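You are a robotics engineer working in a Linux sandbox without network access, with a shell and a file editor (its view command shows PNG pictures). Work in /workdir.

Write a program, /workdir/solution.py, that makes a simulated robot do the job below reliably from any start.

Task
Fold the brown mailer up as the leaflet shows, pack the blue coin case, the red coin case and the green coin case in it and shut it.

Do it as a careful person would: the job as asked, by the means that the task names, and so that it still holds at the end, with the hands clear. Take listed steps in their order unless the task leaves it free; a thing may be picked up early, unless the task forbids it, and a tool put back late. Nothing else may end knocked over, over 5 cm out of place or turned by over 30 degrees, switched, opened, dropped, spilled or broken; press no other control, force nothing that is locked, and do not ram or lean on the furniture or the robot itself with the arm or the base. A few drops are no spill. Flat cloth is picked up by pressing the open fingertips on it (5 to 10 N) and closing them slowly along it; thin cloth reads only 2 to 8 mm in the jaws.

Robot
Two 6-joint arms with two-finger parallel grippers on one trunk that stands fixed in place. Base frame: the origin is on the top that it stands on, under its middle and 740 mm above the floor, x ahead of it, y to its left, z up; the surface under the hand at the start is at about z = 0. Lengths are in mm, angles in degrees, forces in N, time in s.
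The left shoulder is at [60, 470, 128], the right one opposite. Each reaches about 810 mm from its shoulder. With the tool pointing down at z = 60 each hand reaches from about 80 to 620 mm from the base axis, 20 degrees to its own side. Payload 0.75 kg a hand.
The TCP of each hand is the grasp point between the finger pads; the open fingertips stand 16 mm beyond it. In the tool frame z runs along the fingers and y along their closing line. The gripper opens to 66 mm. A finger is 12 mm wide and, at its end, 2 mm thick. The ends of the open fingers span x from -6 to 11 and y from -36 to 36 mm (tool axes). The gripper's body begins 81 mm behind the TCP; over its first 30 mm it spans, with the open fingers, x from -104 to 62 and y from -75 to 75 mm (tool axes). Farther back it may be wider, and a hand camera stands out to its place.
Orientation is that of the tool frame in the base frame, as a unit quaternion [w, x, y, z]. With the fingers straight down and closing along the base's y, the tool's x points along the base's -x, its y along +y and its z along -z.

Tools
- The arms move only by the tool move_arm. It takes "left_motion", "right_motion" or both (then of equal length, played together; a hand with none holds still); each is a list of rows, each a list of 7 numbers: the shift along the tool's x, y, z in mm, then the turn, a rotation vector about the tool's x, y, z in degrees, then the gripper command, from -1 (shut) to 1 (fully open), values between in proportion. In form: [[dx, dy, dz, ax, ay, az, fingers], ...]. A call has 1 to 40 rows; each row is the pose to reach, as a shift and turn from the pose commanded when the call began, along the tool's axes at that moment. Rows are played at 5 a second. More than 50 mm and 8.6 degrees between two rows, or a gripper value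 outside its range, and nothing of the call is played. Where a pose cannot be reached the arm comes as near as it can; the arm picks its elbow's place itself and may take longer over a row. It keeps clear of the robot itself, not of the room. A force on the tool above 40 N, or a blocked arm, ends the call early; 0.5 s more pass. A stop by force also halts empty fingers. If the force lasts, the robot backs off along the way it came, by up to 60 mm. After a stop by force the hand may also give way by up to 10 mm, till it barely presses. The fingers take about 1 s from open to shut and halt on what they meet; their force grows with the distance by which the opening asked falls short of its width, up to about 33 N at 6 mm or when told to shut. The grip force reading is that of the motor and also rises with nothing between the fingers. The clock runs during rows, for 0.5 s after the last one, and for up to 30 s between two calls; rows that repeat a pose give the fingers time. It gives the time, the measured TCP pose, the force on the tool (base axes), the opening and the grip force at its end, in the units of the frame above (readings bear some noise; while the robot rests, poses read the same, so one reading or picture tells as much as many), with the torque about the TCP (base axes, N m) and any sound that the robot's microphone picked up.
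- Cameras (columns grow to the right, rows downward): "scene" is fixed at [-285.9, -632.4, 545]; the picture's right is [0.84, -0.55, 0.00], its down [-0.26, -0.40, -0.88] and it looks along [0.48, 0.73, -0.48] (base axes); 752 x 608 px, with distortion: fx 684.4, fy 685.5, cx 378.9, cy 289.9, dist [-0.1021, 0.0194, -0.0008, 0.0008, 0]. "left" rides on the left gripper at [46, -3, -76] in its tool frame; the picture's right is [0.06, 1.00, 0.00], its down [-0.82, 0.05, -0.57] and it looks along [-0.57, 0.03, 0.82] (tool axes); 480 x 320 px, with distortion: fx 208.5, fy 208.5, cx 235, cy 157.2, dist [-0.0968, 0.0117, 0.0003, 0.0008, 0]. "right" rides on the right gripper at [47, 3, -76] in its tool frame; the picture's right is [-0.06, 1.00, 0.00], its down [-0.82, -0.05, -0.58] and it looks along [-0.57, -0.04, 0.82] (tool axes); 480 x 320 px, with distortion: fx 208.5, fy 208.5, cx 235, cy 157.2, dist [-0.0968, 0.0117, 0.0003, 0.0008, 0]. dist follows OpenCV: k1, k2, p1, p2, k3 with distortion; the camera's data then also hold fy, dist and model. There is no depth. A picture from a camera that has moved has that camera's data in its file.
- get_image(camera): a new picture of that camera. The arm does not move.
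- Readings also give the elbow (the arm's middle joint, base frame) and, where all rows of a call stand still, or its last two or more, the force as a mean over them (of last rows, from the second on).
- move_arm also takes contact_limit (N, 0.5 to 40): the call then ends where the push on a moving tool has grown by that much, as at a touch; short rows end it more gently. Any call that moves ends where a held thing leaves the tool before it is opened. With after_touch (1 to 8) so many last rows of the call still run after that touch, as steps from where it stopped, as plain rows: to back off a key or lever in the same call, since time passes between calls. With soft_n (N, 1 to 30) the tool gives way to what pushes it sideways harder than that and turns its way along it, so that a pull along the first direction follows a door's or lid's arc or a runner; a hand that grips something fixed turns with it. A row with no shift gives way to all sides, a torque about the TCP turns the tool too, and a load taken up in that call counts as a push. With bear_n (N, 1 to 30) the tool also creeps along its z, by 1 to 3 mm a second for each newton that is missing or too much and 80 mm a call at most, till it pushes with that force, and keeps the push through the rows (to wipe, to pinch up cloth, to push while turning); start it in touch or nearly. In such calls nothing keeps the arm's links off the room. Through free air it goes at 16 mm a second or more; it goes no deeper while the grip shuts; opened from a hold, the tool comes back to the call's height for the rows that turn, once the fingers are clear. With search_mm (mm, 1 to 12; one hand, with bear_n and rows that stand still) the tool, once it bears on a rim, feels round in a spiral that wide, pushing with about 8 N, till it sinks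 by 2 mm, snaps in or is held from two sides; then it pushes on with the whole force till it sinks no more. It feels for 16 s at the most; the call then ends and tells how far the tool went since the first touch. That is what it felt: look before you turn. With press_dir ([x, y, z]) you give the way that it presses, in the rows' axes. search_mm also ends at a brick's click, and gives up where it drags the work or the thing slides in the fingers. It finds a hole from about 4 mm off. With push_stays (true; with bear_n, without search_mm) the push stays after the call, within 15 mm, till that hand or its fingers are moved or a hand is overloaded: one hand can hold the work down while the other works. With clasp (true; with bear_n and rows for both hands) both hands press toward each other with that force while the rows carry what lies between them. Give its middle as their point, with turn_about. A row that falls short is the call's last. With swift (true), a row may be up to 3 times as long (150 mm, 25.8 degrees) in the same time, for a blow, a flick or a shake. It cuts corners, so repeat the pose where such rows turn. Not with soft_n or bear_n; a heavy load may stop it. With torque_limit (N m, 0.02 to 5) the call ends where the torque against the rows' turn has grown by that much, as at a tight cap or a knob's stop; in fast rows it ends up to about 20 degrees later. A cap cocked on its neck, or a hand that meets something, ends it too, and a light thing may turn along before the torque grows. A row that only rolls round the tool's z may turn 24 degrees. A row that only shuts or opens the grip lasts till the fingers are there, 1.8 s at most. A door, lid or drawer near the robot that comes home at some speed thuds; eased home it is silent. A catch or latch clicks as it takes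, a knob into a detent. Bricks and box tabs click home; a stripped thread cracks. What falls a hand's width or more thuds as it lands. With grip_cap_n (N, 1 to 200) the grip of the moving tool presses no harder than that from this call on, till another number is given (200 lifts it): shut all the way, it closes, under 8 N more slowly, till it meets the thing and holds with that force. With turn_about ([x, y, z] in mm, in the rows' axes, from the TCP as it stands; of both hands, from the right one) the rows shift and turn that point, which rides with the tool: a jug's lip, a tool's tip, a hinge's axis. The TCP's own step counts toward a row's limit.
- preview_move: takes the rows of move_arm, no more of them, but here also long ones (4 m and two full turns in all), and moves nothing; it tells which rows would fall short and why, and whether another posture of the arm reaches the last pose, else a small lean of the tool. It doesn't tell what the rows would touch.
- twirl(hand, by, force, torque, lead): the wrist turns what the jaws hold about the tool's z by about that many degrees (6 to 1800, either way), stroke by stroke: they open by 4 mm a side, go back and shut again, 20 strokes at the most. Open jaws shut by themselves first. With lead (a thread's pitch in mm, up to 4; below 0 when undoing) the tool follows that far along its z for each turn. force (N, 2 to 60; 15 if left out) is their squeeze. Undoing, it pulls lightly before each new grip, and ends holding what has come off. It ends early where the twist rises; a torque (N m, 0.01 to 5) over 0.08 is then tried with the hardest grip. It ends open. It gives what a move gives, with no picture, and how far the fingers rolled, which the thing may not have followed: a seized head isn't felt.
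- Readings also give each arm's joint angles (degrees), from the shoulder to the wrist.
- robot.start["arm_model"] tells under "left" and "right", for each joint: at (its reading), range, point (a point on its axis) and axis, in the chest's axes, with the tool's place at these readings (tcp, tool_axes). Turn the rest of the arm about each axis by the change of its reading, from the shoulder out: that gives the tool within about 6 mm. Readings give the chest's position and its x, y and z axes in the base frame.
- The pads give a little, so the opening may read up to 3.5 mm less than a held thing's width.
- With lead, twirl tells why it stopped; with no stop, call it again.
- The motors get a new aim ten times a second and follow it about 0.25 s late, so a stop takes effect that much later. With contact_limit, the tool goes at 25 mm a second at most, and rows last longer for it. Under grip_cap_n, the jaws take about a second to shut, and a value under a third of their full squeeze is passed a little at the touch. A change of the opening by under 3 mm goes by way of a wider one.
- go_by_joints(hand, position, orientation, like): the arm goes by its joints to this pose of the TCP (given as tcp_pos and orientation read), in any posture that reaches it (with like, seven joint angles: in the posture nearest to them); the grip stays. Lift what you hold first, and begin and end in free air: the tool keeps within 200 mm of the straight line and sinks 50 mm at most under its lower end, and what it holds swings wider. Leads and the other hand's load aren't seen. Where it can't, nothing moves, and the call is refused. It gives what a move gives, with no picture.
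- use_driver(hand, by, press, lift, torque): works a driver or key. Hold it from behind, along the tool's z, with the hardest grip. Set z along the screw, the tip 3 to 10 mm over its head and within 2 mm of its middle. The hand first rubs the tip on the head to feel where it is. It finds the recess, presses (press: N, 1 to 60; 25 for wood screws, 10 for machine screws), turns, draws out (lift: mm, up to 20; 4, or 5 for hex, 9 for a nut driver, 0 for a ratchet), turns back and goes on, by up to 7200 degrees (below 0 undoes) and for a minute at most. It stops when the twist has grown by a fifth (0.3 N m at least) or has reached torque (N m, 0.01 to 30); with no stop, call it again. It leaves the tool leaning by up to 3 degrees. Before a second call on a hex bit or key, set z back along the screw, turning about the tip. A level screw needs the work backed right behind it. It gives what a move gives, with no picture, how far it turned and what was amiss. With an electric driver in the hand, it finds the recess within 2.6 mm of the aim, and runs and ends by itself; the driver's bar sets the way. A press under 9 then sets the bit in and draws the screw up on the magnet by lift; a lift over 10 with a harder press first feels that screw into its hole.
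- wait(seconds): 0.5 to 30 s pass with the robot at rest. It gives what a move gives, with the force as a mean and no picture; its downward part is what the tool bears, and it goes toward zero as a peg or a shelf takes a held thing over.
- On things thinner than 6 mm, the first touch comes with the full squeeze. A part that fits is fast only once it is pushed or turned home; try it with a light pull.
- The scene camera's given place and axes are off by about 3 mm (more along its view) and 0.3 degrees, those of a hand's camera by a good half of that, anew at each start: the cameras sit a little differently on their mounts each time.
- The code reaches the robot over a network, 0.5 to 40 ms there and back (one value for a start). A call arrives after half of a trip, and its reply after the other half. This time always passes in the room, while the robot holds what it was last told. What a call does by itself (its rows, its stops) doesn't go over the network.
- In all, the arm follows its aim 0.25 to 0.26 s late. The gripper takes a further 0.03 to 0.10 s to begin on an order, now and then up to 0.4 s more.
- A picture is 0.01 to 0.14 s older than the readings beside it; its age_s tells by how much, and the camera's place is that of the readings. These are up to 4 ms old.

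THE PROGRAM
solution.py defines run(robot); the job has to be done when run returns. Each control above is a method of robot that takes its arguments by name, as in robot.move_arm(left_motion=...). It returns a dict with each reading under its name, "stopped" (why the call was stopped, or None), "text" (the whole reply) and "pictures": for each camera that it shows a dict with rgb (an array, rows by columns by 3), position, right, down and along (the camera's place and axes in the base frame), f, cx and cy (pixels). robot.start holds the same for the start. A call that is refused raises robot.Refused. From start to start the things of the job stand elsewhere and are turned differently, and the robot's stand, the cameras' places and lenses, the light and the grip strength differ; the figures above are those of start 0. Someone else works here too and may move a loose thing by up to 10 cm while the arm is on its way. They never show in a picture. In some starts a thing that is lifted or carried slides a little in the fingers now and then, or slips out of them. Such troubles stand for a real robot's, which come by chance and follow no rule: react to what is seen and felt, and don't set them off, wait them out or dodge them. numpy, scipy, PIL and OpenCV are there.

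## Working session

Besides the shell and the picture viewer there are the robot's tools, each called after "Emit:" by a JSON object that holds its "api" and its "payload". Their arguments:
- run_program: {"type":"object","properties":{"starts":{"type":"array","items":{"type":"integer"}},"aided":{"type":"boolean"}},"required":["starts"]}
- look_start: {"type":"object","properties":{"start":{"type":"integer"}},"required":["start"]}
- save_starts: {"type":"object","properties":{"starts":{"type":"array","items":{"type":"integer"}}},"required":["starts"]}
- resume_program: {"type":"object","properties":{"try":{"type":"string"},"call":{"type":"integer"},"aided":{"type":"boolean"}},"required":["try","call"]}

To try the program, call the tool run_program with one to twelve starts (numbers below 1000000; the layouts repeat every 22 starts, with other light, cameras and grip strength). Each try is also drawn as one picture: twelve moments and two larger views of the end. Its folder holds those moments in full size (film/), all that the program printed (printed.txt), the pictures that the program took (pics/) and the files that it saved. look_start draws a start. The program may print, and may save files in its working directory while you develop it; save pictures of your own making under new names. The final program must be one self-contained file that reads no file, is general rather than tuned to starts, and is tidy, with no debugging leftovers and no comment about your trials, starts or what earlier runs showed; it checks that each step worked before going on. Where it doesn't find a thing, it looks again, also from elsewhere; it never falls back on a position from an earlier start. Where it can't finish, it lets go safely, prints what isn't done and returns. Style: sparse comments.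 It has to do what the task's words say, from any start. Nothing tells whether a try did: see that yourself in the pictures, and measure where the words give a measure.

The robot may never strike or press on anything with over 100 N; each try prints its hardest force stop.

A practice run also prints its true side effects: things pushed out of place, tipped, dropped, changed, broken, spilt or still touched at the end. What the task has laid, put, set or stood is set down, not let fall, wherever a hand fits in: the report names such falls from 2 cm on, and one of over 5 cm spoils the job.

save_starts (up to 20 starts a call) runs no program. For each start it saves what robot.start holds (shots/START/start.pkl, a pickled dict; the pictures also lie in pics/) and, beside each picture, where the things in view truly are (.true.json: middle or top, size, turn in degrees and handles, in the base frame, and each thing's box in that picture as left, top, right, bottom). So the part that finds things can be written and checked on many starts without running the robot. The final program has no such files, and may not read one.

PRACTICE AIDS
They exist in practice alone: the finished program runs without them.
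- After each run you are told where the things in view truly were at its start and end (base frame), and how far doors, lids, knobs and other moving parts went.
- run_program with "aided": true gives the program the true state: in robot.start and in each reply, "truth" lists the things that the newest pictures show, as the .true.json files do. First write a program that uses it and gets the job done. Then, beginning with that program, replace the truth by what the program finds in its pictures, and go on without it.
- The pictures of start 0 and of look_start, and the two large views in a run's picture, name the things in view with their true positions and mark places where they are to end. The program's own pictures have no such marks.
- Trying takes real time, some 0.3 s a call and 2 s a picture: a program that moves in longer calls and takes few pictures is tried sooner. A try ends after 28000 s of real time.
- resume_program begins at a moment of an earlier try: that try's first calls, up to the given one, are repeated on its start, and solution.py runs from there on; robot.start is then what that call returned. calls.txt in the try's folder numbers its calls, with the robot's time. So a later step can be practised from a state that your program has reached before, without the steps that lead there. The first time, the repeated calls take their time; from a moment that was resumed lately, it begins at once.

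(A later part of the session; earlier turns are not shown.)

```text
truly, at the start (base frame, mm): brown mailer middle [63.0, 230.0, 2.0], turned -103.0 degrees; blue coin case middle [149.0, -64.0, 12.0], turned -153.0 degrees; brown mailer inside top [67.0, 229.0, 3.0], turned -103.0 degrees; red coin case middle [184.0, -141.0, 12.0], turned -161.0 degrees; green coin case middle [218.0, -219.0, 12.0], turned -150.0 degrees; full nickel tube middle [415.0, 513.0, 42.0], turned 90.0 degrees; brown mailer right lid wing middle [203.0, 91.0, 2.0], turned to 0.0 degrees (shut 90.0, open 0.0); grey goods tray middle [184.0, -141.0, 6.0], turned -156.0 degrees; red cloth middle [432.0, 230.0, 10.0], its own corners [[387.0, 423.0, 1.0], [374.0, 38.0, 1.0], [503.0, 37.0, 1.0], [478.0, 425.0, 2.0]], 41% lying open; white push cap middle [350.0, 513.0, 7.0], turned 90.0 degrees; full nickel tube middle [415.0, 575.0, 42.0], turned 90.0 degrees; brown mailer tuck flap middle [303.0, 174.0, 2.0], turned to -0.0 degrees (shut 90.0, open 0.0); leaflet middle [622.0, 242.0, 133.0], turned -93.0 degrees; brown mailer left lid wing middle [250.0, 292.0, 2.0], turned to 0.0 degrees (shut 90.0, open 0.0); brown tray middle [460.0, -130.0, 15.0], turned -90.0 degrees; brown mailer lid middle [226.0, 192.0, 2.0], turned to -0.0 degrees (shut 90.0, open 0.0)
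truly, at the end (base frame, mm): brown mailer middle [206.0, 134.0, 2.0], turned -109.0 degrees; brown mailer right back ear middle [207.0, 38.0, 30.0], turned to 89.5 degrees (shut 90.0, open 0.0); brown mailer right wall top middle [177.0, 48.0, 60.0], turned to 79.3 degrees (shut 90.0, open 0.0); brown mailer right lid wing middle [183.0, 57.0, 37.0], turned to 95.0 degrees (shut 90.0, open 0.0); grey goods tray middle [180.0, -153.0, 6.0], turned -159.0 degrees; brown mailer right outer wall middle [176.0, 45.0, 31.0], turned to 89.6 degrees (shut 90.0, open 0.0); brown mailer right inner wall middle [178.0, 52.0, 32.0], turned to 99.8 degrees (shut 90.0, open 0.0); brown mailer back wall middle [259.0, 116.0, 31.0], turned to 87.7 degrees (shut 90.0, open 0.0); brown tray middle [460.0, -130.0, 15.0], turned -90.0 degrees; brown mailer lid middle [209.0, 133.0, 58.0], turned to 93.8 degrees (shut 90.0, open 0.0); brown mailer front wall middle [152.0, 152.0, 30.0], turned to 87.1 degrees (shut 90.0, open 0.0); brown mailer tuck flap middle [157.0, 150.0, 31.0], turned to 85.2 degrees (shut 90.0, open 0.0); brown mailer left wall top middle [235.0, 219.0, 60.0], turned to 80.3 degrees (shut 90.0, open 0.0); brown mailer left lid wing middle [234.0, 208.0, 37.0], turned to 97.3 degrees (shut 90.0, open 0.0); brown mailer left inner wall middle [233.0, 216.0, 32.0], turned to 98.9 degrees (shut 90.0, open 0.0); brown mailer left outer wall middle [236.0, 222.0, 31.0], turned to 89.6 degrees (shut 90.0, open 0.0)
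truly, parts that move: brown mailer right lid wing turns from 90 (shut) to 0 (open) degrees: 0 at the start, 0 to 164.7 on the way, 95 at the end; brown mailer tuck flap turns from 90 (shut) to 0 (open) degrees: -0 at the start, -0 to 106.9 on the way, 85.2 at the end; brown mailer left lid wing turns from 90 (shut) to 0 (open) degrees: 0 at the start, 0 to 172 on the way, 97.3 at the end; brown mailer lid turns from 90 (shut) to 0 (open) degrees: -0 at the start, -0.1 to 93.8 on the way, 93.8 at the end; brown mailer back wall turns from 90 (shut) to 0 (open) degrees: -0 at the start, -0 to 148.4 on the way, 87.7 at the end; brown mailer front wall turns from 90 (shut) to 0 (open) degrees: 0 at the start, 0 to 142.1 on the way, 87.1 at the end; brown mailer left outer wall turns from 90 (shut) to 0 (open) degrees: -0 at the start, -0 to 90.5 on the way, 89.6 at the end; brown mailer left back ear turns from 90 (shut) to 0 (open) degrees: 0 at the start, -12.3 to 159.1 on the way, 89.6 at the end

start 151: the program ran to its end; ended at 576 s after 399 calls; force stops 0; side effects: none; picture: runs/078_start151/film.png
truly, at the start (base frame, mm): brown mailer middle [86.0, 197.0, 2.0], turned -86.0 degrees; blue coin case middle [205.0, -269.0, 12.0], turned 69.0 degrees; brown mailer inside top [90.0, 197.0, 3.0], turned -86.0 degrees; red coin case middle [127.0, -235.0, 12.0], turned 61.0 degrees; green coin case middle [50.0, -200.0, 12.0], turned 72.0 degrees; red cloth middle [432.0, 130.0, 10.0], its own corners [[387.0, 323.0, 1.0], [374.0, -62.0, 1.0], [503.0, -63.0, 1.0], [478.0, 325.0, 2.0]], 41% lying open; brown tray middle [460.0, -230.0, 15.0], turned -90.0 degrees; brown mailer right lid wing middle [261.0, 106.0, 2.0], turned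 to 0.0 degrees (shut 90.0, open 0.0); brown mailer tuck flap middle [332.0, 214.0, 2.0], turned to -0.0 degrees (shut 90.0, open 0.0); brown mailer lid middle [253.0, 209.0, 2.0], turned to -0.0 degrees (shut 90.0, open 0.0); brown mailer right back ear middle [177.0, 89.0, 2.0], turned to 0.0 degrees (shut 90.0, open 0.0); leaflet middle [615.0, 163.0, 133.0], turned -92.0 degrees; brown mailer back wall middle [170.0, 203.0, 2.0], turned to -0.0 degrees (shut 90.0, open 0.0); grey goods tray middle [127.0, -235.0, 6.0], turned 66.0 degrees; ring light middle [465.0, -480.0, 126.0], turned -90.0 degrees; brown mailer left lid wing middle [246.0, 312.0, 2.0], turned to 0.0 degrees (shut 90.0, open 0.0)
truly, at the end (base frame, mm): brown mailer middle [220.0, 120.0, 2.0], turned -109.0 degrees; brown mailer left wall top middle [249.0, 205.0, 60.0], turned to 78.5 degrees (shut 90.0, open 0.0); brown mailer right wall top middle [190.0, 34.0, 60.0], turned to 77.4 degrees (shut 90.0, open 0.0); brown mailer right outer wall middle [189.0, 31.0, 31.0], turned to 89.6 degrees (shut 90.0, open 0.0); brown mailer right lid wing middle [197.0, 43.0, 37.0], turned to 96.1 degrees (shut 90.0, open 0.0); brown mailer right inner wall middle [191.0, 38.0, 33.0], turned to 101.7 degrees (shut 90.0, open 0.0); brown mailer left lid wing middle [249.0, 193.0, 37.0], turned to 98.0 degrees (shut 90.0, open 0.0); brown mailer left inner wall middle [248.0, 201.0, 32.0], turned to 100.7 degrees (shut 90.0, open 0.0); brown mailer left outer wall middle [250.0, 208.0, 31.0], turned to 89.6 degrees (shut 90.0, open 0.0); brown mailer lid middle [224.0, 118.0, 58.0], turned to 94.0 degrees (shut 90.0, open 0.0); grey goods tray middle [127.0, -235.0, 6.0], turned 66.0 degrees; brown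 mailer tuck flap middle [172.0, 136.0, 32.0], turned to 85.0 degrees (shut 90.0, open 0.0); brown mailer back wall middle [273.0, 101.0, 31.0], turned to 87.3 degrees (shut 90.0, open 0.0); brown mailer front wall middle [166.0, 138.0, 30.0], turned to 87.5 degrees (shut 90.0, open 0.0); brown tray middle [460.0, -230.0, 15.0], turned -90.0 degrees; white push cap middle [350.0, 413.0, 7.0], turned 90.0 degrees
truly, parts that move: brown mailer right lid wing turns from 90 (shut) to 0 (open) degrees: 0 at the start, 0 to 166.5 on the way, 96.1 at the end; brown mailer tuck flap turns from 90 (shut) to 0 (open) degrees: -0 at the start, -0 to 108.4 on the way, 85 at the end; brown mailer lid turns from 90 (shut) to 0 (open) degrees: -0 at the start, -0 to 94 on the way, 94 at the end; brown mailer right back ear turns from 90 (shut) to 0 (open) degrees: 0 at the start, -27.8 to 155.7 on the way, 89.5 at the end; brown mailer back wall turns from 90 (shut) to 0 (open) degrees: -0 at the start, -0 to 147.9 on the way, 87.3 at the end; brown mailer left lid wing turns from 90 (shut) to 0 (open) degrees: 0 at the start, 0 to 169.5 on the way, 98 at the end; brown mailer left outer wall turns from 90 (shut) to 0 (open) degrees: -0 at the start, -0 to 90.6 on the way, 89.6 at the end; brown mailer left back ear turns from 90 (shut) to 0 (open) degrees: 0 at the start, -11.1 to 165.9 on the way, 89.5 at the end
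Letting go: injected at entered.

start 152: the program ran to its end; ended at 585 s after 416 calls; force stops 0; side effects: none; picture: runs/078_start152/film.png
truly, at the start (base frame, mm): brown mailer middle [69.0, 282.0, 2.0], turned -85.0 degrees; blue coin case middle [216.0, 29.0, 12.0], turned -175.0 degrees; brown mailer inside top [73.0, 282.0, 3.0], turned -85.0 degrees; red coin case middle [219.0, -56.0, 12.0], turned 177.0 degrees; green coin case middle [222.0, -141.0, 12.0], turned -172.0 degrees; grey goods tray middle [219.0, -56.0, 6.0], turned -178.0 degrees; brown mailer right lid wing middle [246.0, 195.0, 2.0], turned to 0.0 degrees (shut 90.0, open 0.0); brown mailer right back ear middle [163.0, 176.0, 2.0], turned to 0.0 degrees (shut 90.0, open 0.0); brown tray middle [460.0, -130.0, 15.0], turned -90.0 degrees; brown mailer right inner wall middle [86.0, 96.0, 2.0], turned to 0.0 degrees (shut 90.0, open 0.0); brown mailer tuck flap middle [315.0, 305.0, 2.0], turned to -0.0 degrees (shut 90.0, open 0.0); brown mailer right wall top middle [84.0, 128.0, 2.0], turned to 0.0 degrees (shut 90.0, open 0.0); full nickel tube middle [415.0, 513.0, 42.0], turned 90.0 degrees; brown mailer lid middle [236.0, 297.0, 2.0], turned to -0.0 degrees (shut 90.0, open 0.0); brown mailer left lid wing middle [227.0, 400.0, 2.0], turned to 0.0 degrees (shut 90.0, open 0.0); red cloth middle [432.0, 230.0, 10.0], its own corners [[387.0, 423.0, 1.0], [374.0, 38.0, 1.0], [503.0, 37.0, 1.0], [478.0, 425.0, 2.0]], 41% lying open
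truly, at the end (base frame, mm): brown mailer middle [229.0, 205.0, 2.0], turned -108.0 degrees; brown mailer inside top [233.0, 204.0, 3.0], turned -108.0 degrees; grey goods tray middle [219.0, -66.0, 6.0], turned 178.0 degrees; brown mailer right wall top middle [201.0, 119.0, 60.0], turned to 77.8 degrees (shut 90.0, open 0.0); brown tray middle [460.0, -130.0, 15.0], turned -90.0 degrees; brown mailer right outer wall middle [200.0, 116.0, 31.0], turned to 89.6 degrees (shut 90.0, open 0.0); brown mailer right inner wall middle [202.0, 123.0, 32.0], turned to 101.3 degrees (shut 90.0, open 0.0); brown mailer right lid wing middle [207.0, 129.0, 38.0], turned to 97.3 degrees (shut 90.0, open 0.0); brown mailer front wall middle [176.0, 223.0, 30.0], turned to 88.1 degrees (shut 90.0, open 0.0); brown mailer tuck flap middle [181.0, 221.0, 32.0], turned to 86.5 degrees (shut 90.0, open 0.0); brown mailer lid middle [232.0, 204.0, 59.0], turned to 92.6 degrees (shut 90.0, open 0.0); brown mailer back wall middle [283.0, 187.0, 31.0], turned to 88.3 degrees (shut 90.0, open 0.0); brown mailer left wall top middle [258.0, 290.0, 60.0], turned to 80.3 degrees (shut 90.0, open 0.0); brown mailer left lid wing middle [257.0, 279.0, 38.0], turned to 97.4 degrees (shut 90.0, open 0.0); brown mailer left inner wall middle [257.0, 287.0, 32.0], turned to 98.9 degrees (shut 90.0, open 0.0); brown mailer left outer wall middle [259.0, 294.0, 31.0], turned to 89.6 degrees (shut 90.0, open 0.0)
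truly, parts that move: brown mailer right lid wing turns from 90 (shut) to 0 (open) degrees: 0 at the start, -0.4 to 168.5 on the way, 97.3 at the end; brown mailer right back ear turns from 90 (shut) to 0 (open) degrees: 0 at the start, -27.8 to 154.4 on the way, 89.5 at the end; brown mailer right inner wall turns from 90 (shut) to 0 (open) degrees: 0 at the start, 0 to 119 on the way, 101.3 at the end; brown mailer tuck flap turns from 90 (shut) to 0 (open) degrees: -0 at the start, -0 to 109.2 on the way, 86.5 at the end; brown mailer right wall top turns from 90 (shut) to 0 (open) degrees: 0 at the start, 0 to 90.5 on the way, 77.8 at the end; brown mailer lid turns from 90 (shut) to 0 (open) degrees: -0 at the start, -0.2 to 92.6 on the way, 92.6 at the end; brown mailer left lid wing turns from 90 (shut) to 0 (open) degrees: 0 at the start, -0.4 to 168.6 on the way, 97.4 at the end; brown mailer right outer wall turns from 90 (shut) to 0 (open) degrees: -0 at the start, -0.2 to 90.6 on the way, 89.6 at the end

start 153: the program ran to its end; ended at 551 s after 385 calls; force stops 0; side effects: none; picture: runs/078_start153/film.png
truly, at the start (base frame, mm): brown mailer middle [95.0, 196.0, 2.0], turned -107.0 degrees; blue coin case middle [52.0, -250.0, 12.0], turned -61.0 degrees; brown mailer inside top [98.0, 195.0, 3.0], turned -107.0 degrees; red coin case middle [129.0, -213.0, 12.0], turned -69.0 degrees; green coin case middle [205.0, -177.0, 12.0], turned -58.0 degrees; brown mailer tuck flap middle [330.0, 123.0, 2.0], turned to -0.0 degrees (shut 90.0, open 0.0); brown tray middle [460.0, -230.0, 15.0], turned -90.0 degrees; red cloth middle [432.0, 130.0, 10.0], its own corners [[387.0, 323.0, 1.0], [374.0, -63.0, 1.0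], [503.0, -63.0, 1.0], [478.0, 325.0, 2.0]], 41% lying open; brown mailer lid middle [254.0, 146.0, 2.0], turned to -0.0 degrees (shut 90.0, open 0.0); brown mailer right lid wing middle [224.0, 48.0, 2.0], turned to 0.0 degrees (shut 90.0, open 0.0); brown mailer left lid wing middle [286.0, 245.0, 2.0], turned to 0.0 degrees (shut 90.0, open 0.0); grey goods tray middle [129.0, -213.0, 6.0], turned -64.0 degrees; brown mailer back wall middle [175.0, 171.0, 2.0], turned to -0.0 degrees (shut 90.0, open 0.0); brown mailer right back ear middle [140.0, 62.0, 2.0], turned to 0.0 degrees (shut 90.0, open 0.0); brown mailer left back ear middle [208.0, 281.0, 2.0], turned to 0.0 degrees (shut 90.0, open 0.0); leaflet middle [622.0, 119.0, 133.0], turned -95.0 degrees
truly, at the end (base frame, mm): brown mailer middle [208.0, 121.0, 2.0], turned -109.0 degrees; brown mailer back wall middle [261.0, 103.0, 31.0], turned to 88.1 degrees (shut 90.0, open 0.0); brown mailer lid middle [211.0, 120.0, 60.0], turned to 91.7 degrees (shut 90.0, open 0.0); brown mailer right back ear middle [209.0, 26.0, 30.0], turned to 89.5 degrees (shut 90.0, open 0.0); brown mailer right lid wing middle [184.0, 45.0, 39.0], turned to 96.4 degrees (shut 90.0, open 0.0); brown mailer right wall top middle [178.0, 36.0, 60.0], turned to 79.3 degrees (shut 90.0, open 0.0); brown mailer right inner wall middle [180.0, 40.0, 32.0], turned to 99.8 degrees (shut 90.0, open 0.0); brown mailer right outer wall middle [177.0, 33.0, 31.0], turned to 89.6 degrees (shut 90.0, open 0.0); red cloth middle [432.0, 130.0, 10.0], its own corners [[387.0, 323.0, 1.0], [374.0, -63.0, 1.0], [503.0, -63.0, 1.0], [478.0, 325.0, 2.0]], 41% lying open; brown mailer left lid wing middle [237.0, 196.0, 39.0], turned to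 97.3 degrees (shut 90.0, open 0.0); brown mailer left wall top middle [238.0, 207.0, 60.0], turned to 81.5 degrees (shut 90.0, open 0.0); brown mailer left inner wall middle [236.0, 203.0, 32.0], turned to 97.7 degrees (shut 90.0, open 0.0); brown mailer left outer wall middle [239.0, 210.0, 31.0], turned to 89.6 degrees (shut 90.0, open 0.0); brown mailer tuck flap middle [159.0, 138.0, 34.0], turned to 87.3 degrees (shut 90.0, open 0.0); brown mailer front wall middle [154.0, 140.0, 30.0], turned to 87.3 degrees (shut 90.0, open 0.0); white push cap middle [350.0, 412.0, 7.0], turned 90.0 degrees
truly, parts that move: brown mailer tuck flap turns from 90 (shut) to 0 (open) degrees: -0 at the start, -0.4 to 103.3 on the way, 87.3 at the end; brown mailer lid turns from 90 (shut) to 0 (open) degrees: -0 at the start, -0 to 91.7 on the way, 91.7 at the end; brown mailer right lid wing turns from 90 (shut) to 0 (open) degrees: 0 at the start, -0.7 to 166.8 on the way, 96.4 at the end; brown mailer left lid wing turns from 90 (shut) to 0 (open) degrees: 0 at the start, 0 to 168.1 on the way, 97.3 at the end; brown mailer back wall turns from 90 (shut) to 0 (open) degrees: -0 at the start, -0 to 148.3 on the way, 88.1 at the end; brown mailer right back ear turns from 90 (shut) to 0 (open) degrees: 0 at the start, -27.9 to 152.6 on the way, 89.5 at the end; brown mailer left back ear turns from 90 (shut) to 0 (open) degrees: 0 at the start, -11.6 to 159.3 on the way, 89.5 at the end; brown mailer front wall turns from 90 (shut) to 0 (open) degrees: 0 at the start, 0 to 145 on the way, 87.3 at the end
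```

```bash
cd /workdir; cp -r src src_v12; for d in runs/078*; do echo "## $d"; sed -n '/== shutting_the_lid/,/== putting/p' $d/notes.txt | grep -v "^   #" | cut -c1-200; done
```

```text
## runs/078_start138
== shutting_the_lid 378 536.8 904
[381] lower_lid<shut_lid [199 124 -17] d[-0.2 2.1 0.5] Rbe=89!93 | r miss[-1.1 0.2 6 ] F[3 6 -2] g50.4 q=109/0.65 
[383] k3 [199 124 -17] back=85 lid=59 tuck=90 | l miss[-2.9 -1.4 4.4] F[1 -4 5] g44.1 | r miss[-0 0.2 7 ] F[3 4 -0] g50.4
[385] entered [199 124 -17] lid=73 tuck=100 | l miss[-4.4 -2.2 1.8] F[-1 -5 4] g44.6 | r miss[3.4 0 7.3] F[4 5 -2] g50.4
[387] lowered [199 124 -17] lid=78 tuck=94 | l miss[-1.3 -1.8 1.8] F[2 -7 2] g44.4 | r miss[3.4 0.1 7.5] F[4 4 -2] g50.4
[389] pressed [199 124 -17] lid=92 tuck=86 | l miss[1.4 -0.3 -0.1] F[-3 4 2] g57.3 | r miss[-0.2 0.3 7.9] F[2 3 -1] g50.4
[394] home [199 124 -17] | l miss[-1 1.7 -1.4] F[1 0 5] g0.1 | r miss[-0.8 0.7 9.4] F[2 3 -1] g50.4
[404] lid_in<shut_lid [200 117 -18] lid=95 Rbe=90!93 Rfe=90!95 tuck=84!90 | r miss[0.4 0.8 5.1] F[2 7 -3] g50.4 q=254/0.67  19 24 24 41 44
== putting_the_tray_back 405 576.4 967
## runs/078_start140
== shutting_the_lid 360 516.6 909
[363] lower_lid<shut_lid [198 125 -17] d[-1.2 1.3 -0.5] Rbe=90!93 | r miss[0.3 0.7 5.8] F[3 6 -2] g49.9 q=120/0.65 
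[365] k3 [198 125 -17] d[-3.2 2.3 0.5] back=88 lid=55 tuck=98 | l miss[-2.7 -0.2 4 ] F[2 -4 6] g44.8 | r miss[0.2 0.7 7 ] F[1 5 -2] g49.9
[367] entered [198 125 -17] d[-6.2 4.3 1.5] lid=69 tuck=110 | l miss[-3.4 -1 1.9] F[-1 -5 3] g44.5 | r miss[2.8 0.8 7.2] F[5 4 -2] g49.9
[369] lowered [198 125 -17] d[-6.2 4.3 1.5] lid=74 tuck=105 | l miss[-0.2 -1 2.6] F[3 -6 3] g44.8 | r miss[2.8 0.8 7.4] F[3 4 -1] g49.9
[371] pressed [198 125 -17] d[-4.2 3.3 1.5] lid=90 tuck=89 | l miss[1.4 -0 -0.3] F[-3 3 2] g57.7 | r miss[0.4 0.8 7.8] F[3 3 -2] g49.9
[376] home [198 125 -17] d[-3.2 3.3 1.5] | l miss[-0.2 2.2 -1.1] F[0 0 4] g0.1 | r miss[-0.1 1.3 8.9] F[3 2 -1] g49.9
[386] lid_in<shut_lid [201 123 -19] d[-0.1 0.7 0.4] front=88!91 lid=92 Rbe=90!93 Rinner=101!98 Rwing=98!95 Rtop=78!83 | r miss[0.9 1.1 7.8] F[-1 -0 -3] g49.9 q=294/0.75  50 49 42 70 71
== putting_the_tray_back 387 557.3 979
## runs/078_start144
== shutting_the_lid 361 519.2 863
[364] lower_lid<shut_lid [200 126 -18] d[4.8 2.4 -0.2] | r miss[-0.7 0.2 5.8] F[2 6 -2] g49.6 q=109/0.61 
[366] k3 [200 126 -18] d[1.8 4.4 -0.2] back=88 lid=56 tuck=91 | l miss[-3.7 -1.5 4.3] F[0 -4 6] g44.5 | r miss[-0.4 0.5 6.7] F[3 5 -2] g49.6
[368] entered [200 126 -18] d[-2.2 7.4 1.8] lid=71 tuck=101 | l miss[-4 -2.1 1.4] F[-0 -5 3] g44.5 | r miss[3.3 0.4 6.7] F[4 4 -2] g49.6
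[370] lowered [200 126 -18] d[-2.2 7.4 1.8] lid=76 tuck=97 | l miss[-0.6 -1.5 1.8] F[4 -7 3] g44.6 | r miss[3.3 0.4 6.9] F[4 4 -2] g49.6
TROUBLE Stuck('injected at lowered') shut_lid:1670 lower_lid:1636 dev_note:1794
[373] trouble [200 126 -18] | l miss[-0.6 -1.5 1.8] F[4 -7 3] g44.6 | r miss[3.3 0.4 6.9] F[4 4 -2] g49.6
[383] find_box [206 121 -20] Ltop=79!76 lid=76!90 tuck=97!89 q=119/0.69  22 20 15 3 17 11 7 3 2 6 13 10 -0 7 12 10 3 9 0 4
[389] lid_in<shut_lid [206 119 -20] d[4.2 0.4 0.1] Ltop=79!75 tuck=97!93 q=224/0.70  19 19 21 44 39
[393] home [206 119 -20] d[4.2 0.4 0.1] lid=91 tuck=88 | l miss[0.2 1 -0 ] F[2 -1 4] g0.0 | r miss[-0.1 2.2 3.4] F[-0 1 -0] g65.9
[402] lid_in<shut_lid [207 119 -20] d[4.9 -0 0.3] front=88!90 Ltop=79!76 q=255/0.67  29 24 17 43 46
== putting_the_tray_back 403 582.8 960
## runs/078_start145
== shutting_the_lid 366 524.0 896
[369] lower_lid<shut_lid [202 126 -18] d[-4.4 1.9 -0.3] Ltop=80!77 | r miss[-0.5 -0.8 7.8] F[2 4 -1] g49.5 q=124/0.64 
[371] k3 [202 126 -18] d[-7.4 4.9 0.7] back=87 lid=57 tuck=92 | l miss[-3.8 -2.1 5 ] F[1 -4 6] g44.4 | r miss[0.2 -0.6 9.2] F[3 3 -2] g49.5
[373] entered [202 126 -18] d[-10.4 6.9 1.7] lid=71 tuck=104 | l miss[-4.5 -2.7 1.9] F[-1 -5 4] g44.5 | r miss[3.4 -0.5 9 ] F[4 4 -2] g49.5
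TROUBLE Stuck('injected at entered') shut_lid:1670 lower_lid:1633 dev_note:1794
[376] trouble [202 126 -18] d[-10.4 6.9 1.7] | l miss[-4.5 -2.7 1.9] F[-1 -5 4] g44.5 | r miss[3.4 -0.5 9 ] F[4 4 -2] g49.5
[386] find_box [212 119 -20] d[-4.3 1.2 0.2] blue[3 31 11 -1 0] front=87!90 lid=72!75 tuck=97 q=96/0.75  17 16 13 4 5 13 12 7 10 2 22 12 17 -2 0 12 12 11 -6 10
[392] lid_in<shut_lid [213 119 -20] d[-3.1 0.9 0.1] Ltop=80!76 q=275/0.70  41 38 35 58 44
[396] home [213 119 -20] d[-3.1 0.9 0.1] lid=92 tuck=87 | l miss[-1.4 0.9 0.4] F[2 -0 4] g0.2 | r miss[0.1 2.1 4 ] F[1 -1 0] g65.5
[405] lid_in<shut_lid [213 120 -20] d[-3.2 1.8 0.2] Ltop=80!75 | r miss[-0.1 2.2 4 ] F[-0 -1 0] g65.5 q=303/0.73  40 40 31 48 68
== putting_the_tray_back 406 585.9 988
## runs/078_start146
== shutting_the_lid 356 507.1 878
[359] lower_lid<shut_lid [205 125 -18] d[-2.4 0.4 0.2] | r miss[-0.7 1.4 7.1] F[2 4 -0] g50.0 q=102/0.67 
[361] k3 [205 125 -18] back=88 lid=56 tuck=100 | l miss[-1.1 -0.6 3.4] F[1 -4 4] g44.8 | r miss[-1 1.4 8.3] F[2 4 -1] g50.0
[363] entered [205 125 -18] d[-9.4 5.4 2.2] lid=71 tuck=106 | l miss[-3.6 -1.1 1.8] F[-0 -5 4] g45.0 | r miss[2.9 1.4 8.6] F[4 4 -2] g50.0
[365] lowered [205 125 -18] d[-9.4 5.4 2.2] lid=76 tuck=99 | l miss[-0.7 -0.9 0.4] F[1 -5 1] g45.0 | r miss[2.9 1.5 8.7] F[4 3 -0] g50.0
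TROUBLE Stuck('injected at lowered') shut_lid:1670 lower_lid:1636 dev_note:1794
[368] trouble [205 125 -18] d[-9.4 5.4 2.2] | l miss[-0.7 -0.9 0.4] F[1 -5 1] g45.0 | r miss[2.9 1.5 8.7] F[4 3 -0] g50.0
[378] find_box [214 121 -20] d[-2.4 1.1 0.1] Linner=99!102 lid=76!92 tuck=96!90 q=99/0.70  18 17 17 12 3 10 9 5 9 -3 16 14 -3 6 0 10 7 5 7 -4
[384] lid_in<shut_lid [213 119 -20] d[-3.3 -0.6 -0.1] Linner=99!103 q=233/0.69  26 25 23 46 34
[388] home [213 119 -20] d[-3.3 -0.6 -0.1] lid=92 tuck=87 | l miss[-0.7 1.2 -2.5] F[-0 0 4] g0.0 | r miss[-0.2 2.4 3.3] F[0 0 0] g66.0
[397] lid_in<shut_lid [213 119 -20] q=268/0.69  24 29 25 43 54
== putting_the_tray_back 398 571.2 984
## runs/078_start147
== shutting_the_lid 352 517.3 871
[355] lower_lid<shut_lid [202 126 -18] d[5.1 -3.3 -0.1] Ltop=80!76 | r miss[-0.1 0.9 6.7] F[2 5 -1] g50.2 q=125/0.70 
[357] k3 [202 126 -18] d[2.1 -1.3 -0.1] back=87 lid=56 tuck=94 | l miss[-3.4 -1.2 3.8] F[2 -6 4] g45.6 | r miss[-0.2 1 8.2] F[2 4 -1] g50.2
[359] entered [202 126 -18] d[0.1 0.7 0.9] lid=69 tuck=107 | l miss[-3.8 -1.5 2.7] F[0 -5 4] g45.6 | r miss[2.1 1 8.4] F[3 4 -1] g50.2
[361] lowered [202 126 -18] d[0.1 0.7 0.9] lid=74 tuck=100 | l miss[-1.3 -1.5 3.5] F[1 -6 2] g45.4 | r miss[2.1 1 8.6] F[3 4 -2] g50.2
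[363] pressed [202 126 -18] d[3.1 -0.3 0.9] lid=91 tuck=88 | l miss[1 -0.5 -0.6] F[-3 3 1] g57.8 | r miss[-0.5 1.2 8.9] F[2 3 -1] g50.2
[368] home [202 126 -18] d[3.1 -0.3 0.9] | l miss[-1.6 1.3 -1.1] F[1 -1 5] g0.0 | r miss[-1.1 1.2 10 ] F[2 3 -1] g50.2
[378] lid_in<shut_lid [204 121 -19] d[4.7 -4.7 0.1] Ltop=80!77 | r miss[0.2 0.9 5.4] F[1 4 -3] g50.2 q=289/0.67  23 20 25 42 49
== putting_the_tray_back 379 558.4 941
## runs/078_start148
== shutting_the_lid 389 556.2 996
[392] lower_lid<shut_lid [199 126 -17] d[5.5 -0.1 -0.5] Rbe=90!96 | r miss[-0.4 0.1 6.1] F[3 6 -2] g50.2 q=132/0.69 
[394] k3 [199 126 -17] d[3.5 2.9 -0.5] lid=57 tuck=93 | l miss[-4.2 -2.2 5.3] F[-0 -4 6] g45.1 | r miss[1.2 -0.2 7.1] F[3 4 -1] g50.2
[396] entered [199 126 -17] d[-0.5 3.9 0.5] lid=72 tuck=103 | l miss[-5.3 -2.4 3 ] F[-2 -5 4] g45.2 | r miss[4.7 -0.3 7.2] F[5 5 -1] g50.2
[398] lowered [199 126 -17] d[-0.5 3.9 0.5] lid=77 tuck=100 | l miss[-1.1 -1.9 2.5] F[2 -6 3] g46.0 | r miss[4.7 -0.3 7.3] F[4 4 -2] g50.2
TROUBLE Stuck('injected at lowered') shut_lid:1670 lower_lid:1636 dev_note:1794
[401] trouble [199 126 -17] d[-0.5 3.9 0.5] | l miss[-1.1 -1.9 2.5] F[2 -6 3] g46.0 | r miss[4.7 -0.3 7.3] F[4 4 -2] g50.2
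[411] find_box [210 121 -17] d[7.5 -0.6 -0.4] front=87!92 lid=77!92 Rbe=90!96 Rfe=90!96 tuck=95!90 | r miss[0.5 1.9 5.5] F[-2 -1 -1] g66.0 q=97/0.70  20 18 4 4 2 11 3 -1 9 11 16 13 12 -3 -1 9 5 8 11 -
[417] lid_in<shut_lid [207 121 -17] d[4.5 -0.9 -0.3] Lwing=98!95 Ltop=81!78 Rbe=90!96 Rwing=98!95 tuck=95!92 | r miss[0.3 2.2 5.8] F[-1 -2 0] g66.0 q=264/0.71  28 28 26 52 45
[421] home [207 121 -17] d[4.5 -0.9 -0.3] lid=93 tuck=86 | l miss[0.4 1.8 -0.6] F[2 -1 5] g0.2 | r miss[0.3 2.3 5.7] F[0 -1 1] g66.0
[430] lid_in<shut_lid [207 121 -17] d[4.8 -1 -0.3] Lwing=98!95 Rbe=90!96 Rwing=98!95 tuck=85!91 | r miss[0.3 2.4 5.4] F[-0 -0 -0] g66.0 q=292/0.73  34 32 30 61 65
== putting_the_tray_back 431 620.2 1076
## runs/078_start149
== shutting_the_lid 391 556.1 1002
[394] lower_lid<shut_lid [200 124 -17] d[0.1 0.4 -0.3] Rbe=89!95 | r miss[-0.4 -0.7 5.7] F[3 6 -2] g50.2 q=124/0.67 
[396] k3 [200 124 -17] lid=56 tuck=96 | l miss[-3.6 -1 4.7] F[1 -5 6] g44.7 | r miss[0.3 -0.6 6.9] F[4 5 -2] g50.2
[398] entered [200 124 -17] d[-4.9 4.4 1.7] lid=71 tuck=108 | l miss[-4.2 -1.3 2.4] F[-1 -5 4] g44.9 | r miss[3.3 -0.7 6.8] F[6 5 -1] g50.2
[400] lowered [200 124 -17] d[-4.9 4.4 1.7] lid=76 tuck=103 | l miss[-1 -1.2 2.8] F[3 -8 2] g45.2 | r miss[3.3 -0.7 7 ] F[3 4 -2] g50.2
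[402] pressed [200 124 -17] d[0.1 3.4 1.7] lid=92 tuck=87 | l miss[1.3 0.7 -0.1] F[-5 5 2] g57.4 | r miss[-0.4 -0.5 7.8] F[2 4 -2] g50.2
[407] home [200 124 -17] | l miss[-0.9 1.9 -0.8] F[0 -0 5] g0.0 | r miss[-0.9 -0.1 9.3] F[1 3 -1] g50.2
[417] lid_in<shut_lid [201 121 -18] d[1 0.3 0.6] Lwing=98!95 Rbe=90!95 Rtop=80!77 tuck=86!88 | r miss[0.8 1.5 7 ] F[2 7 -2] g50.2 q=288/0.74  44 34 40 66 67
== putting_the_tray_back 418 596.6 1058
## runs/078_start150
== shutting_the_lid 361 506.8 870
[364] lower_lid<shut_lid [202 125 -17] d[2.6 1.6 0.8] Ltop=80!77 Rbe=90!87 | r miss[-0.6 0.1 5.4] F[2 5 -2] g49.5 q=138/0.65 
[366] k3 [202 125 -17] d[-0.4 3.6 1.8] lid=56 tuck=93 | l miss[-3.7 -0.9 4.8] F[1 -5 6] g44.9 | r miss[0.1 0.1 6.4] F[3 4 -2] g49.5
[368] entered [202 125 -17] d[-2.4 5.6 1.8] lid=70 tuck=107 | l miss[-3.9 -1.4 2.1] F[-1 -7 4] g44.9 | r miss[3.1 0.3 6.6] F[4 4 -2] g49.5
[370] lowered [202 125 -17] d[-2.4 5.6 1.8] back=88 lid=75 tuck=101 | l miss[-0.7 -1.1 2 ] F[2 -7 1] g45.3 | r miss[3.1 0.3 6.7] F[4 5 -1] g49.5
[372] pressed [202 125 -17] d[0.6 4.6 1.8] lid=92 tuck=87 | l miss[1.1 0.3 -0.8] F[-3 5 2] g57.9 | r miss[-0.1 0.3 7.3] F[-0 0 -2] g49.5
[377] home [202 125 -17] d[0.6 4.6 1.8] | l miss[-1.5 1.2 -2 ] F[2 -1 4] g0.0 | r miss[-0.2 0.7 9.4] F[1 2 -2] g49.5
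[387] lid_in<shut_lid [203 121 -18] d[2 0.7 0.8] Linner=99!101 Ltop=80!77 lid=94 Rbe=90!87 tuck=85!88 | r miss[1.1 0.6 5.1] F[1 6 -3] g49.5 q=264/0.67  21 24 21 33 47
== putting_the_tray_back 388 547.0 937
## runs/078_start151
== shutting_the_lid 359 512.8 869
[362] lower_lid<shut_lid [203 126 -18] d[-6.3 3.3 -0.3] | r miss[0.3 1.4 7.7] F[2 5 -1] g49.4 q=118/0.63 
[364] k3 [203 126 -18] back=87 lid=56 tuck=92 | l miss[-3.9 -1.6 6.1] F[1 -4 8] g44.5 | r miss[0.5 1.7 8.6] F[3 3 -1] g49.4
[366] entered [203 126 -18] d[-12.3 5.3 0.7] lid=71 tuck=108 | l miss[-3.6 -2 1.9] F[-0 -5 5] g44.5 | r miss[3.1 1.4 8.6] F[5 1 2] g49.4
TROUBLE Stuck('injected at entered') shut_lid:1670 lower_lid:1633 dev_note:1794
[369] trouble [203 126 -18] d[-12.3 5.3 0.7] | l miss[-3.6 -2 1.9] F[-0 -5 5] g44.5 | r miss[3.1 1.4 8.6] F[5 1 2] g49.4
[379] find_box [213 125 -19] d[-6.8 4.9 -0.4] front=88!90 lid=71!88 tuck=97!89 q=99/0.69  20 19 16 13 2 11 10 12 6 3 20 8 13 1 0 9 7 10 -2 3
[385] lid_in<shut_lid [215 123 -19] d[-5.1 2.9 -0 ] Lwing=98!95 Ltop=78!76 | r miss[0.2 2.4 4.7] F[0 -1 1] g65.3 q=255/0.72  38 37 32 55 44
[389] home [215 123 -19] d[-5.1 2.9 -0 ] lid=93 tuck=86 | l miss[0.1 0.5 -1.7] F[1 0 5] g0.0 | r miss[0.2 2.5 4.7] F[-0 -0 -0] g65.3
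[398] lid_in<shut_lid [215 123 -19] d[-5.4 3.4 -0 ] Lwing=98!95 tuck=85!88 | r miss[0.2 2.6 4.5] F[1 -1 0] g65.3 q=270/0.72  34 34 28 43 59
== putting_the_tray_back 399 576.2 967
## runs/078_start152
== shutting_the_lid 371 519.5 900
[374] lower_lid<shut_lid [200 125 -18] d[-0.3 1.4 0.3] | r miss[-1.4 0.5 5.7] F[3 6 -0] g50.4 q=113/0.67 
[376] k3 [200 125 -18] d[-2.3 4.4 0.3] back=88 lid=55 tuck=96 | l miss[-3.7 -1.5 4.9] F[1 -3 6] g44.6 | r miss[-1.1 0.6 6.8] F[2 4 -2] g50.4
[378] entered [200 125 -18] d[-5.3 6.4 1.3] lid=70 tuck=109 | l miss[-3.5 -1.8 2.4] F[0 -4 4] g44.6 | r miss[1.7 0.6 7 ] F[4 4 -1] g50.4
[380] lowered [200 125 -18] d[-5.3 6.4 1.3] lid=74 tuck=104 | l miss[-0.6 -1.8 2.6] F[2 -5 2] g44.8 | r miss[1.8 0.6 7.1] F[5 4 -2] g50.4
[382] pressed [200 125 -18] d[-1.3 5.4 1.3] lid=92 tuck=88 | l miss[0.3 -0.6 -1 ] F[-3 4 2] g57.5 | r miss[-1.6 0.7 7.7] F[1 4 -2] g50.4
[387] home [200 125 -18] d[-1.3 5.4 1.3] | l miss[-0.6 0.8 -1.5] F[1 0 4] g0.0 | r miss[-2.2 1.1 9.3] F[1 2 -1] g50.4
[397] lid_in<shut_lid [202 122 -19] d[0.5 1.7 0.5] front=88!91 | r miss[0.1 0.6 6.3] F[1 4 -3] g50.4 q=263/0.74  39 44 30 52 60
== putting_the_tray_back 398 559.2 959
## runs/078_start153
== shutting_the_lid 358 510.6 885
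[361] lower_lid<shut_lid [202 123 -19] d[-5.9 -0.5 -0.9] Lwing=97!95 Ltop=82!78 | r miss[-0.4 -0.1 5.2] F[3 5 -2] g50.8 q=120/0.63 
[363] k3 [202 123 -19] back=88 lid=57 tuck=92 | l miss[-4.1 -1.7 3.7] F[3 -6 5] g44.4 | r miss[0.3 -0.1 6.2] F[2 5 -2] g50.8
[365] entered [202 123 -19] d[-12.9 5.5 1.1] lid=70 tuck=103 | l miss[-3.3 -1.8 2.5] F[-0 -5 3] g44.5 | r miss[4.6 -0.1 6.4] F[5 3 -2] g50.8
[367] lowered [202 123 -19] d[-12.9 5.5 1.1] lid=75 tuck=98 | l miss[-0.1 -1.6 2.7] F[2 -7 2] g44.4 | r miss[4.7 -0.1 6.6] F[4 5 -1] g50.8
[369] pressed [202 123 -19] d[-5.9 2.5 0.1] lid=91 tuck=88 | l miss[0.2 0.3 -0.8] F[-3 5 2] g57.9 | r miss[-0.3 0.4 7.2] F[1 4 -1] g50.8
[374] home [202 123 -19] | l miss[-0.9 1.4 0.3] F[2 -1 4] g0.0 | r miss[-0.8 0.4 8.6] F[1 4 -1] g50.8
[384] lid_in<shut_lid [203 119 -20] front=87!90 | r miss[2.7 1.2 4.6] F[2 5 -3] g50.8 q=258/0.72  28 34 30 49 53
== putting_the_tray_back 385 551.0 949
```

```bash
cd /workdir; grep -B12 -A14 TROUBLE runs/078_start138/notes.txt | cut -c1-260; ./final.py; wc solution.py
```

```text
[21]   cloth 0 
== front_wall 21 34.4 41
[23] lay_out<front_wall [57 182 15] d[-0.3 3.7 0.4] q=170/0.68 
      touch left 1.6 0.5 [ 0.6  3.7 14.1]
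[30] lay_out<front_wall [22 221 14] d[-0.7 4.2 0.2] | l miss[4.2 -1.6 -0.2] F[-1 -10 8] g0.0 q=128/0.67 
      touch right 6.9 -8.5 [ 1.1 -8.6 11.7]
[46] front_wall [16 223 14] d[-4.2 2.6 0.2] q=235/0.56 
[48] begun [16 223 14] d[-4.2 1.6 0.2] tilt 4 back=4 front=8 | l miss[-0.4 1.1 -2.4] F[-8 -4 -5] g50.3 | r miss[-0.3 -0.6 2.9] F[-1 -5 14] g0.2
[51] front held [16 223 14] d[-20.2 -3.4 8.2] back=0 front=118 | l miss[-0.7 0.8 1.2] F[-4 1 12] g26.6 | r miss[10.8 -3.5 1.9] F[5 -2 10] g0.2
[55] check<front_wall [28 228 7] d[-7.9 1.5 1.2] front=68 Lfe=0!-3 | r miss[10.9 -2.1 1.9] F[5 -0 11] g0.2 q=232/0.61  27 21 20 26 21 19
== back_wall 57 79.3 103
[59] to_back_station<back_wall<press_back [28 228 7] d[-4.1 2.4 0.6] Lfe=0!-3 q=183/0.67 
TROUBLE Stuck('the left hand did not get hold') press_back:1198 back_wall:1170 to_back_station:1132 pinch:883
[64] trouble [28 228 7] d[-7.1 2.4 0.6] front=73 | l miss[2.4 2.6 -0.2] F[7 4 23] g7.4 | r miss[-1.5 -0.6 -0.4] F[3 6 -1] g0.2
[74] find_box [30 227 6] d[-4.9 1.5 0.5] front=68 q=188/0.65  30 -1 -6 27 -19 15 14 10 -8 -20 31 0 -7 27 -20
[77] to_back_station<back_wall<press_back [31 228 6] d[-4.2 2 0.4] q=179/0.69 
[82] to_back_station<back_wall<press_back [51 193 22] d[-1.3 3 0.5] front=89 q=98/0.71 
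      touch right 1.6 -4.0 [-1.4 -7.4  8.5]
[92] top [51 193 22] d[-9.3 -3 2.5] tilt 29 back=28 front=80 | l miss[-3.4 1.8 0.7] F[-7 -8 -2] g2.0 | r miss[-0.4 2 0.1] F[-0 1 14] g0.0
[104] back_wall<press_back [50 193 21] d[-6.7 0.8 0.6] back=8 front=68 q=252/0.54 
[106] under [50 193 21] d[-6.7 0.8 0.6] back=13 lid=3 | l miss[1 1.8 -0.8] F[4 -0 -3] g50.5 | r miss[-3 1.8 1.6] F[2 4 19] g0.0
[108] lid rising [50 193 21] d[-5.7 0.8 0.6] back=37 lid=12 tuck=3 | l miss[-0.5 0.6 -1.2] F[6 -7 0] g44.5 | r miss[-3 1.8 1.6] F[3 3 18] g0.0
[114] check<back_wall<press_back [50 193 21] d[-5.7 0.6 0.9] back=80 lid=9 q=235/0.63  38 14 16
[117] press_back [51 193 21] d[-4.5 1.1 0.8] q=174/0.60 
[120] back held [51 193 21] d[-4.5 2.1 0.8] back=146 front=61 lid=22 Rbe=-21 Rfe=5 | l miss[1.4 -1.3 2.1] F[6 7 7] g0.0 | r miss[-3.6 1.5 1.9] F[1 2 18] g0.0
[124] check<press_back [51 192 21] d[-5.2 1.4 1 ] back=87 front=61!80 Lbe=-8 lid=11!8 Rbe=-8 Rfe=5!-1 q=209/0.61  30 21 31
== right_back_ear 127 183.3 248
unused: []
1768 lines; longest 191 ; dev words: ['.log', '.log']
 1767 11394 88615 solution.py
```

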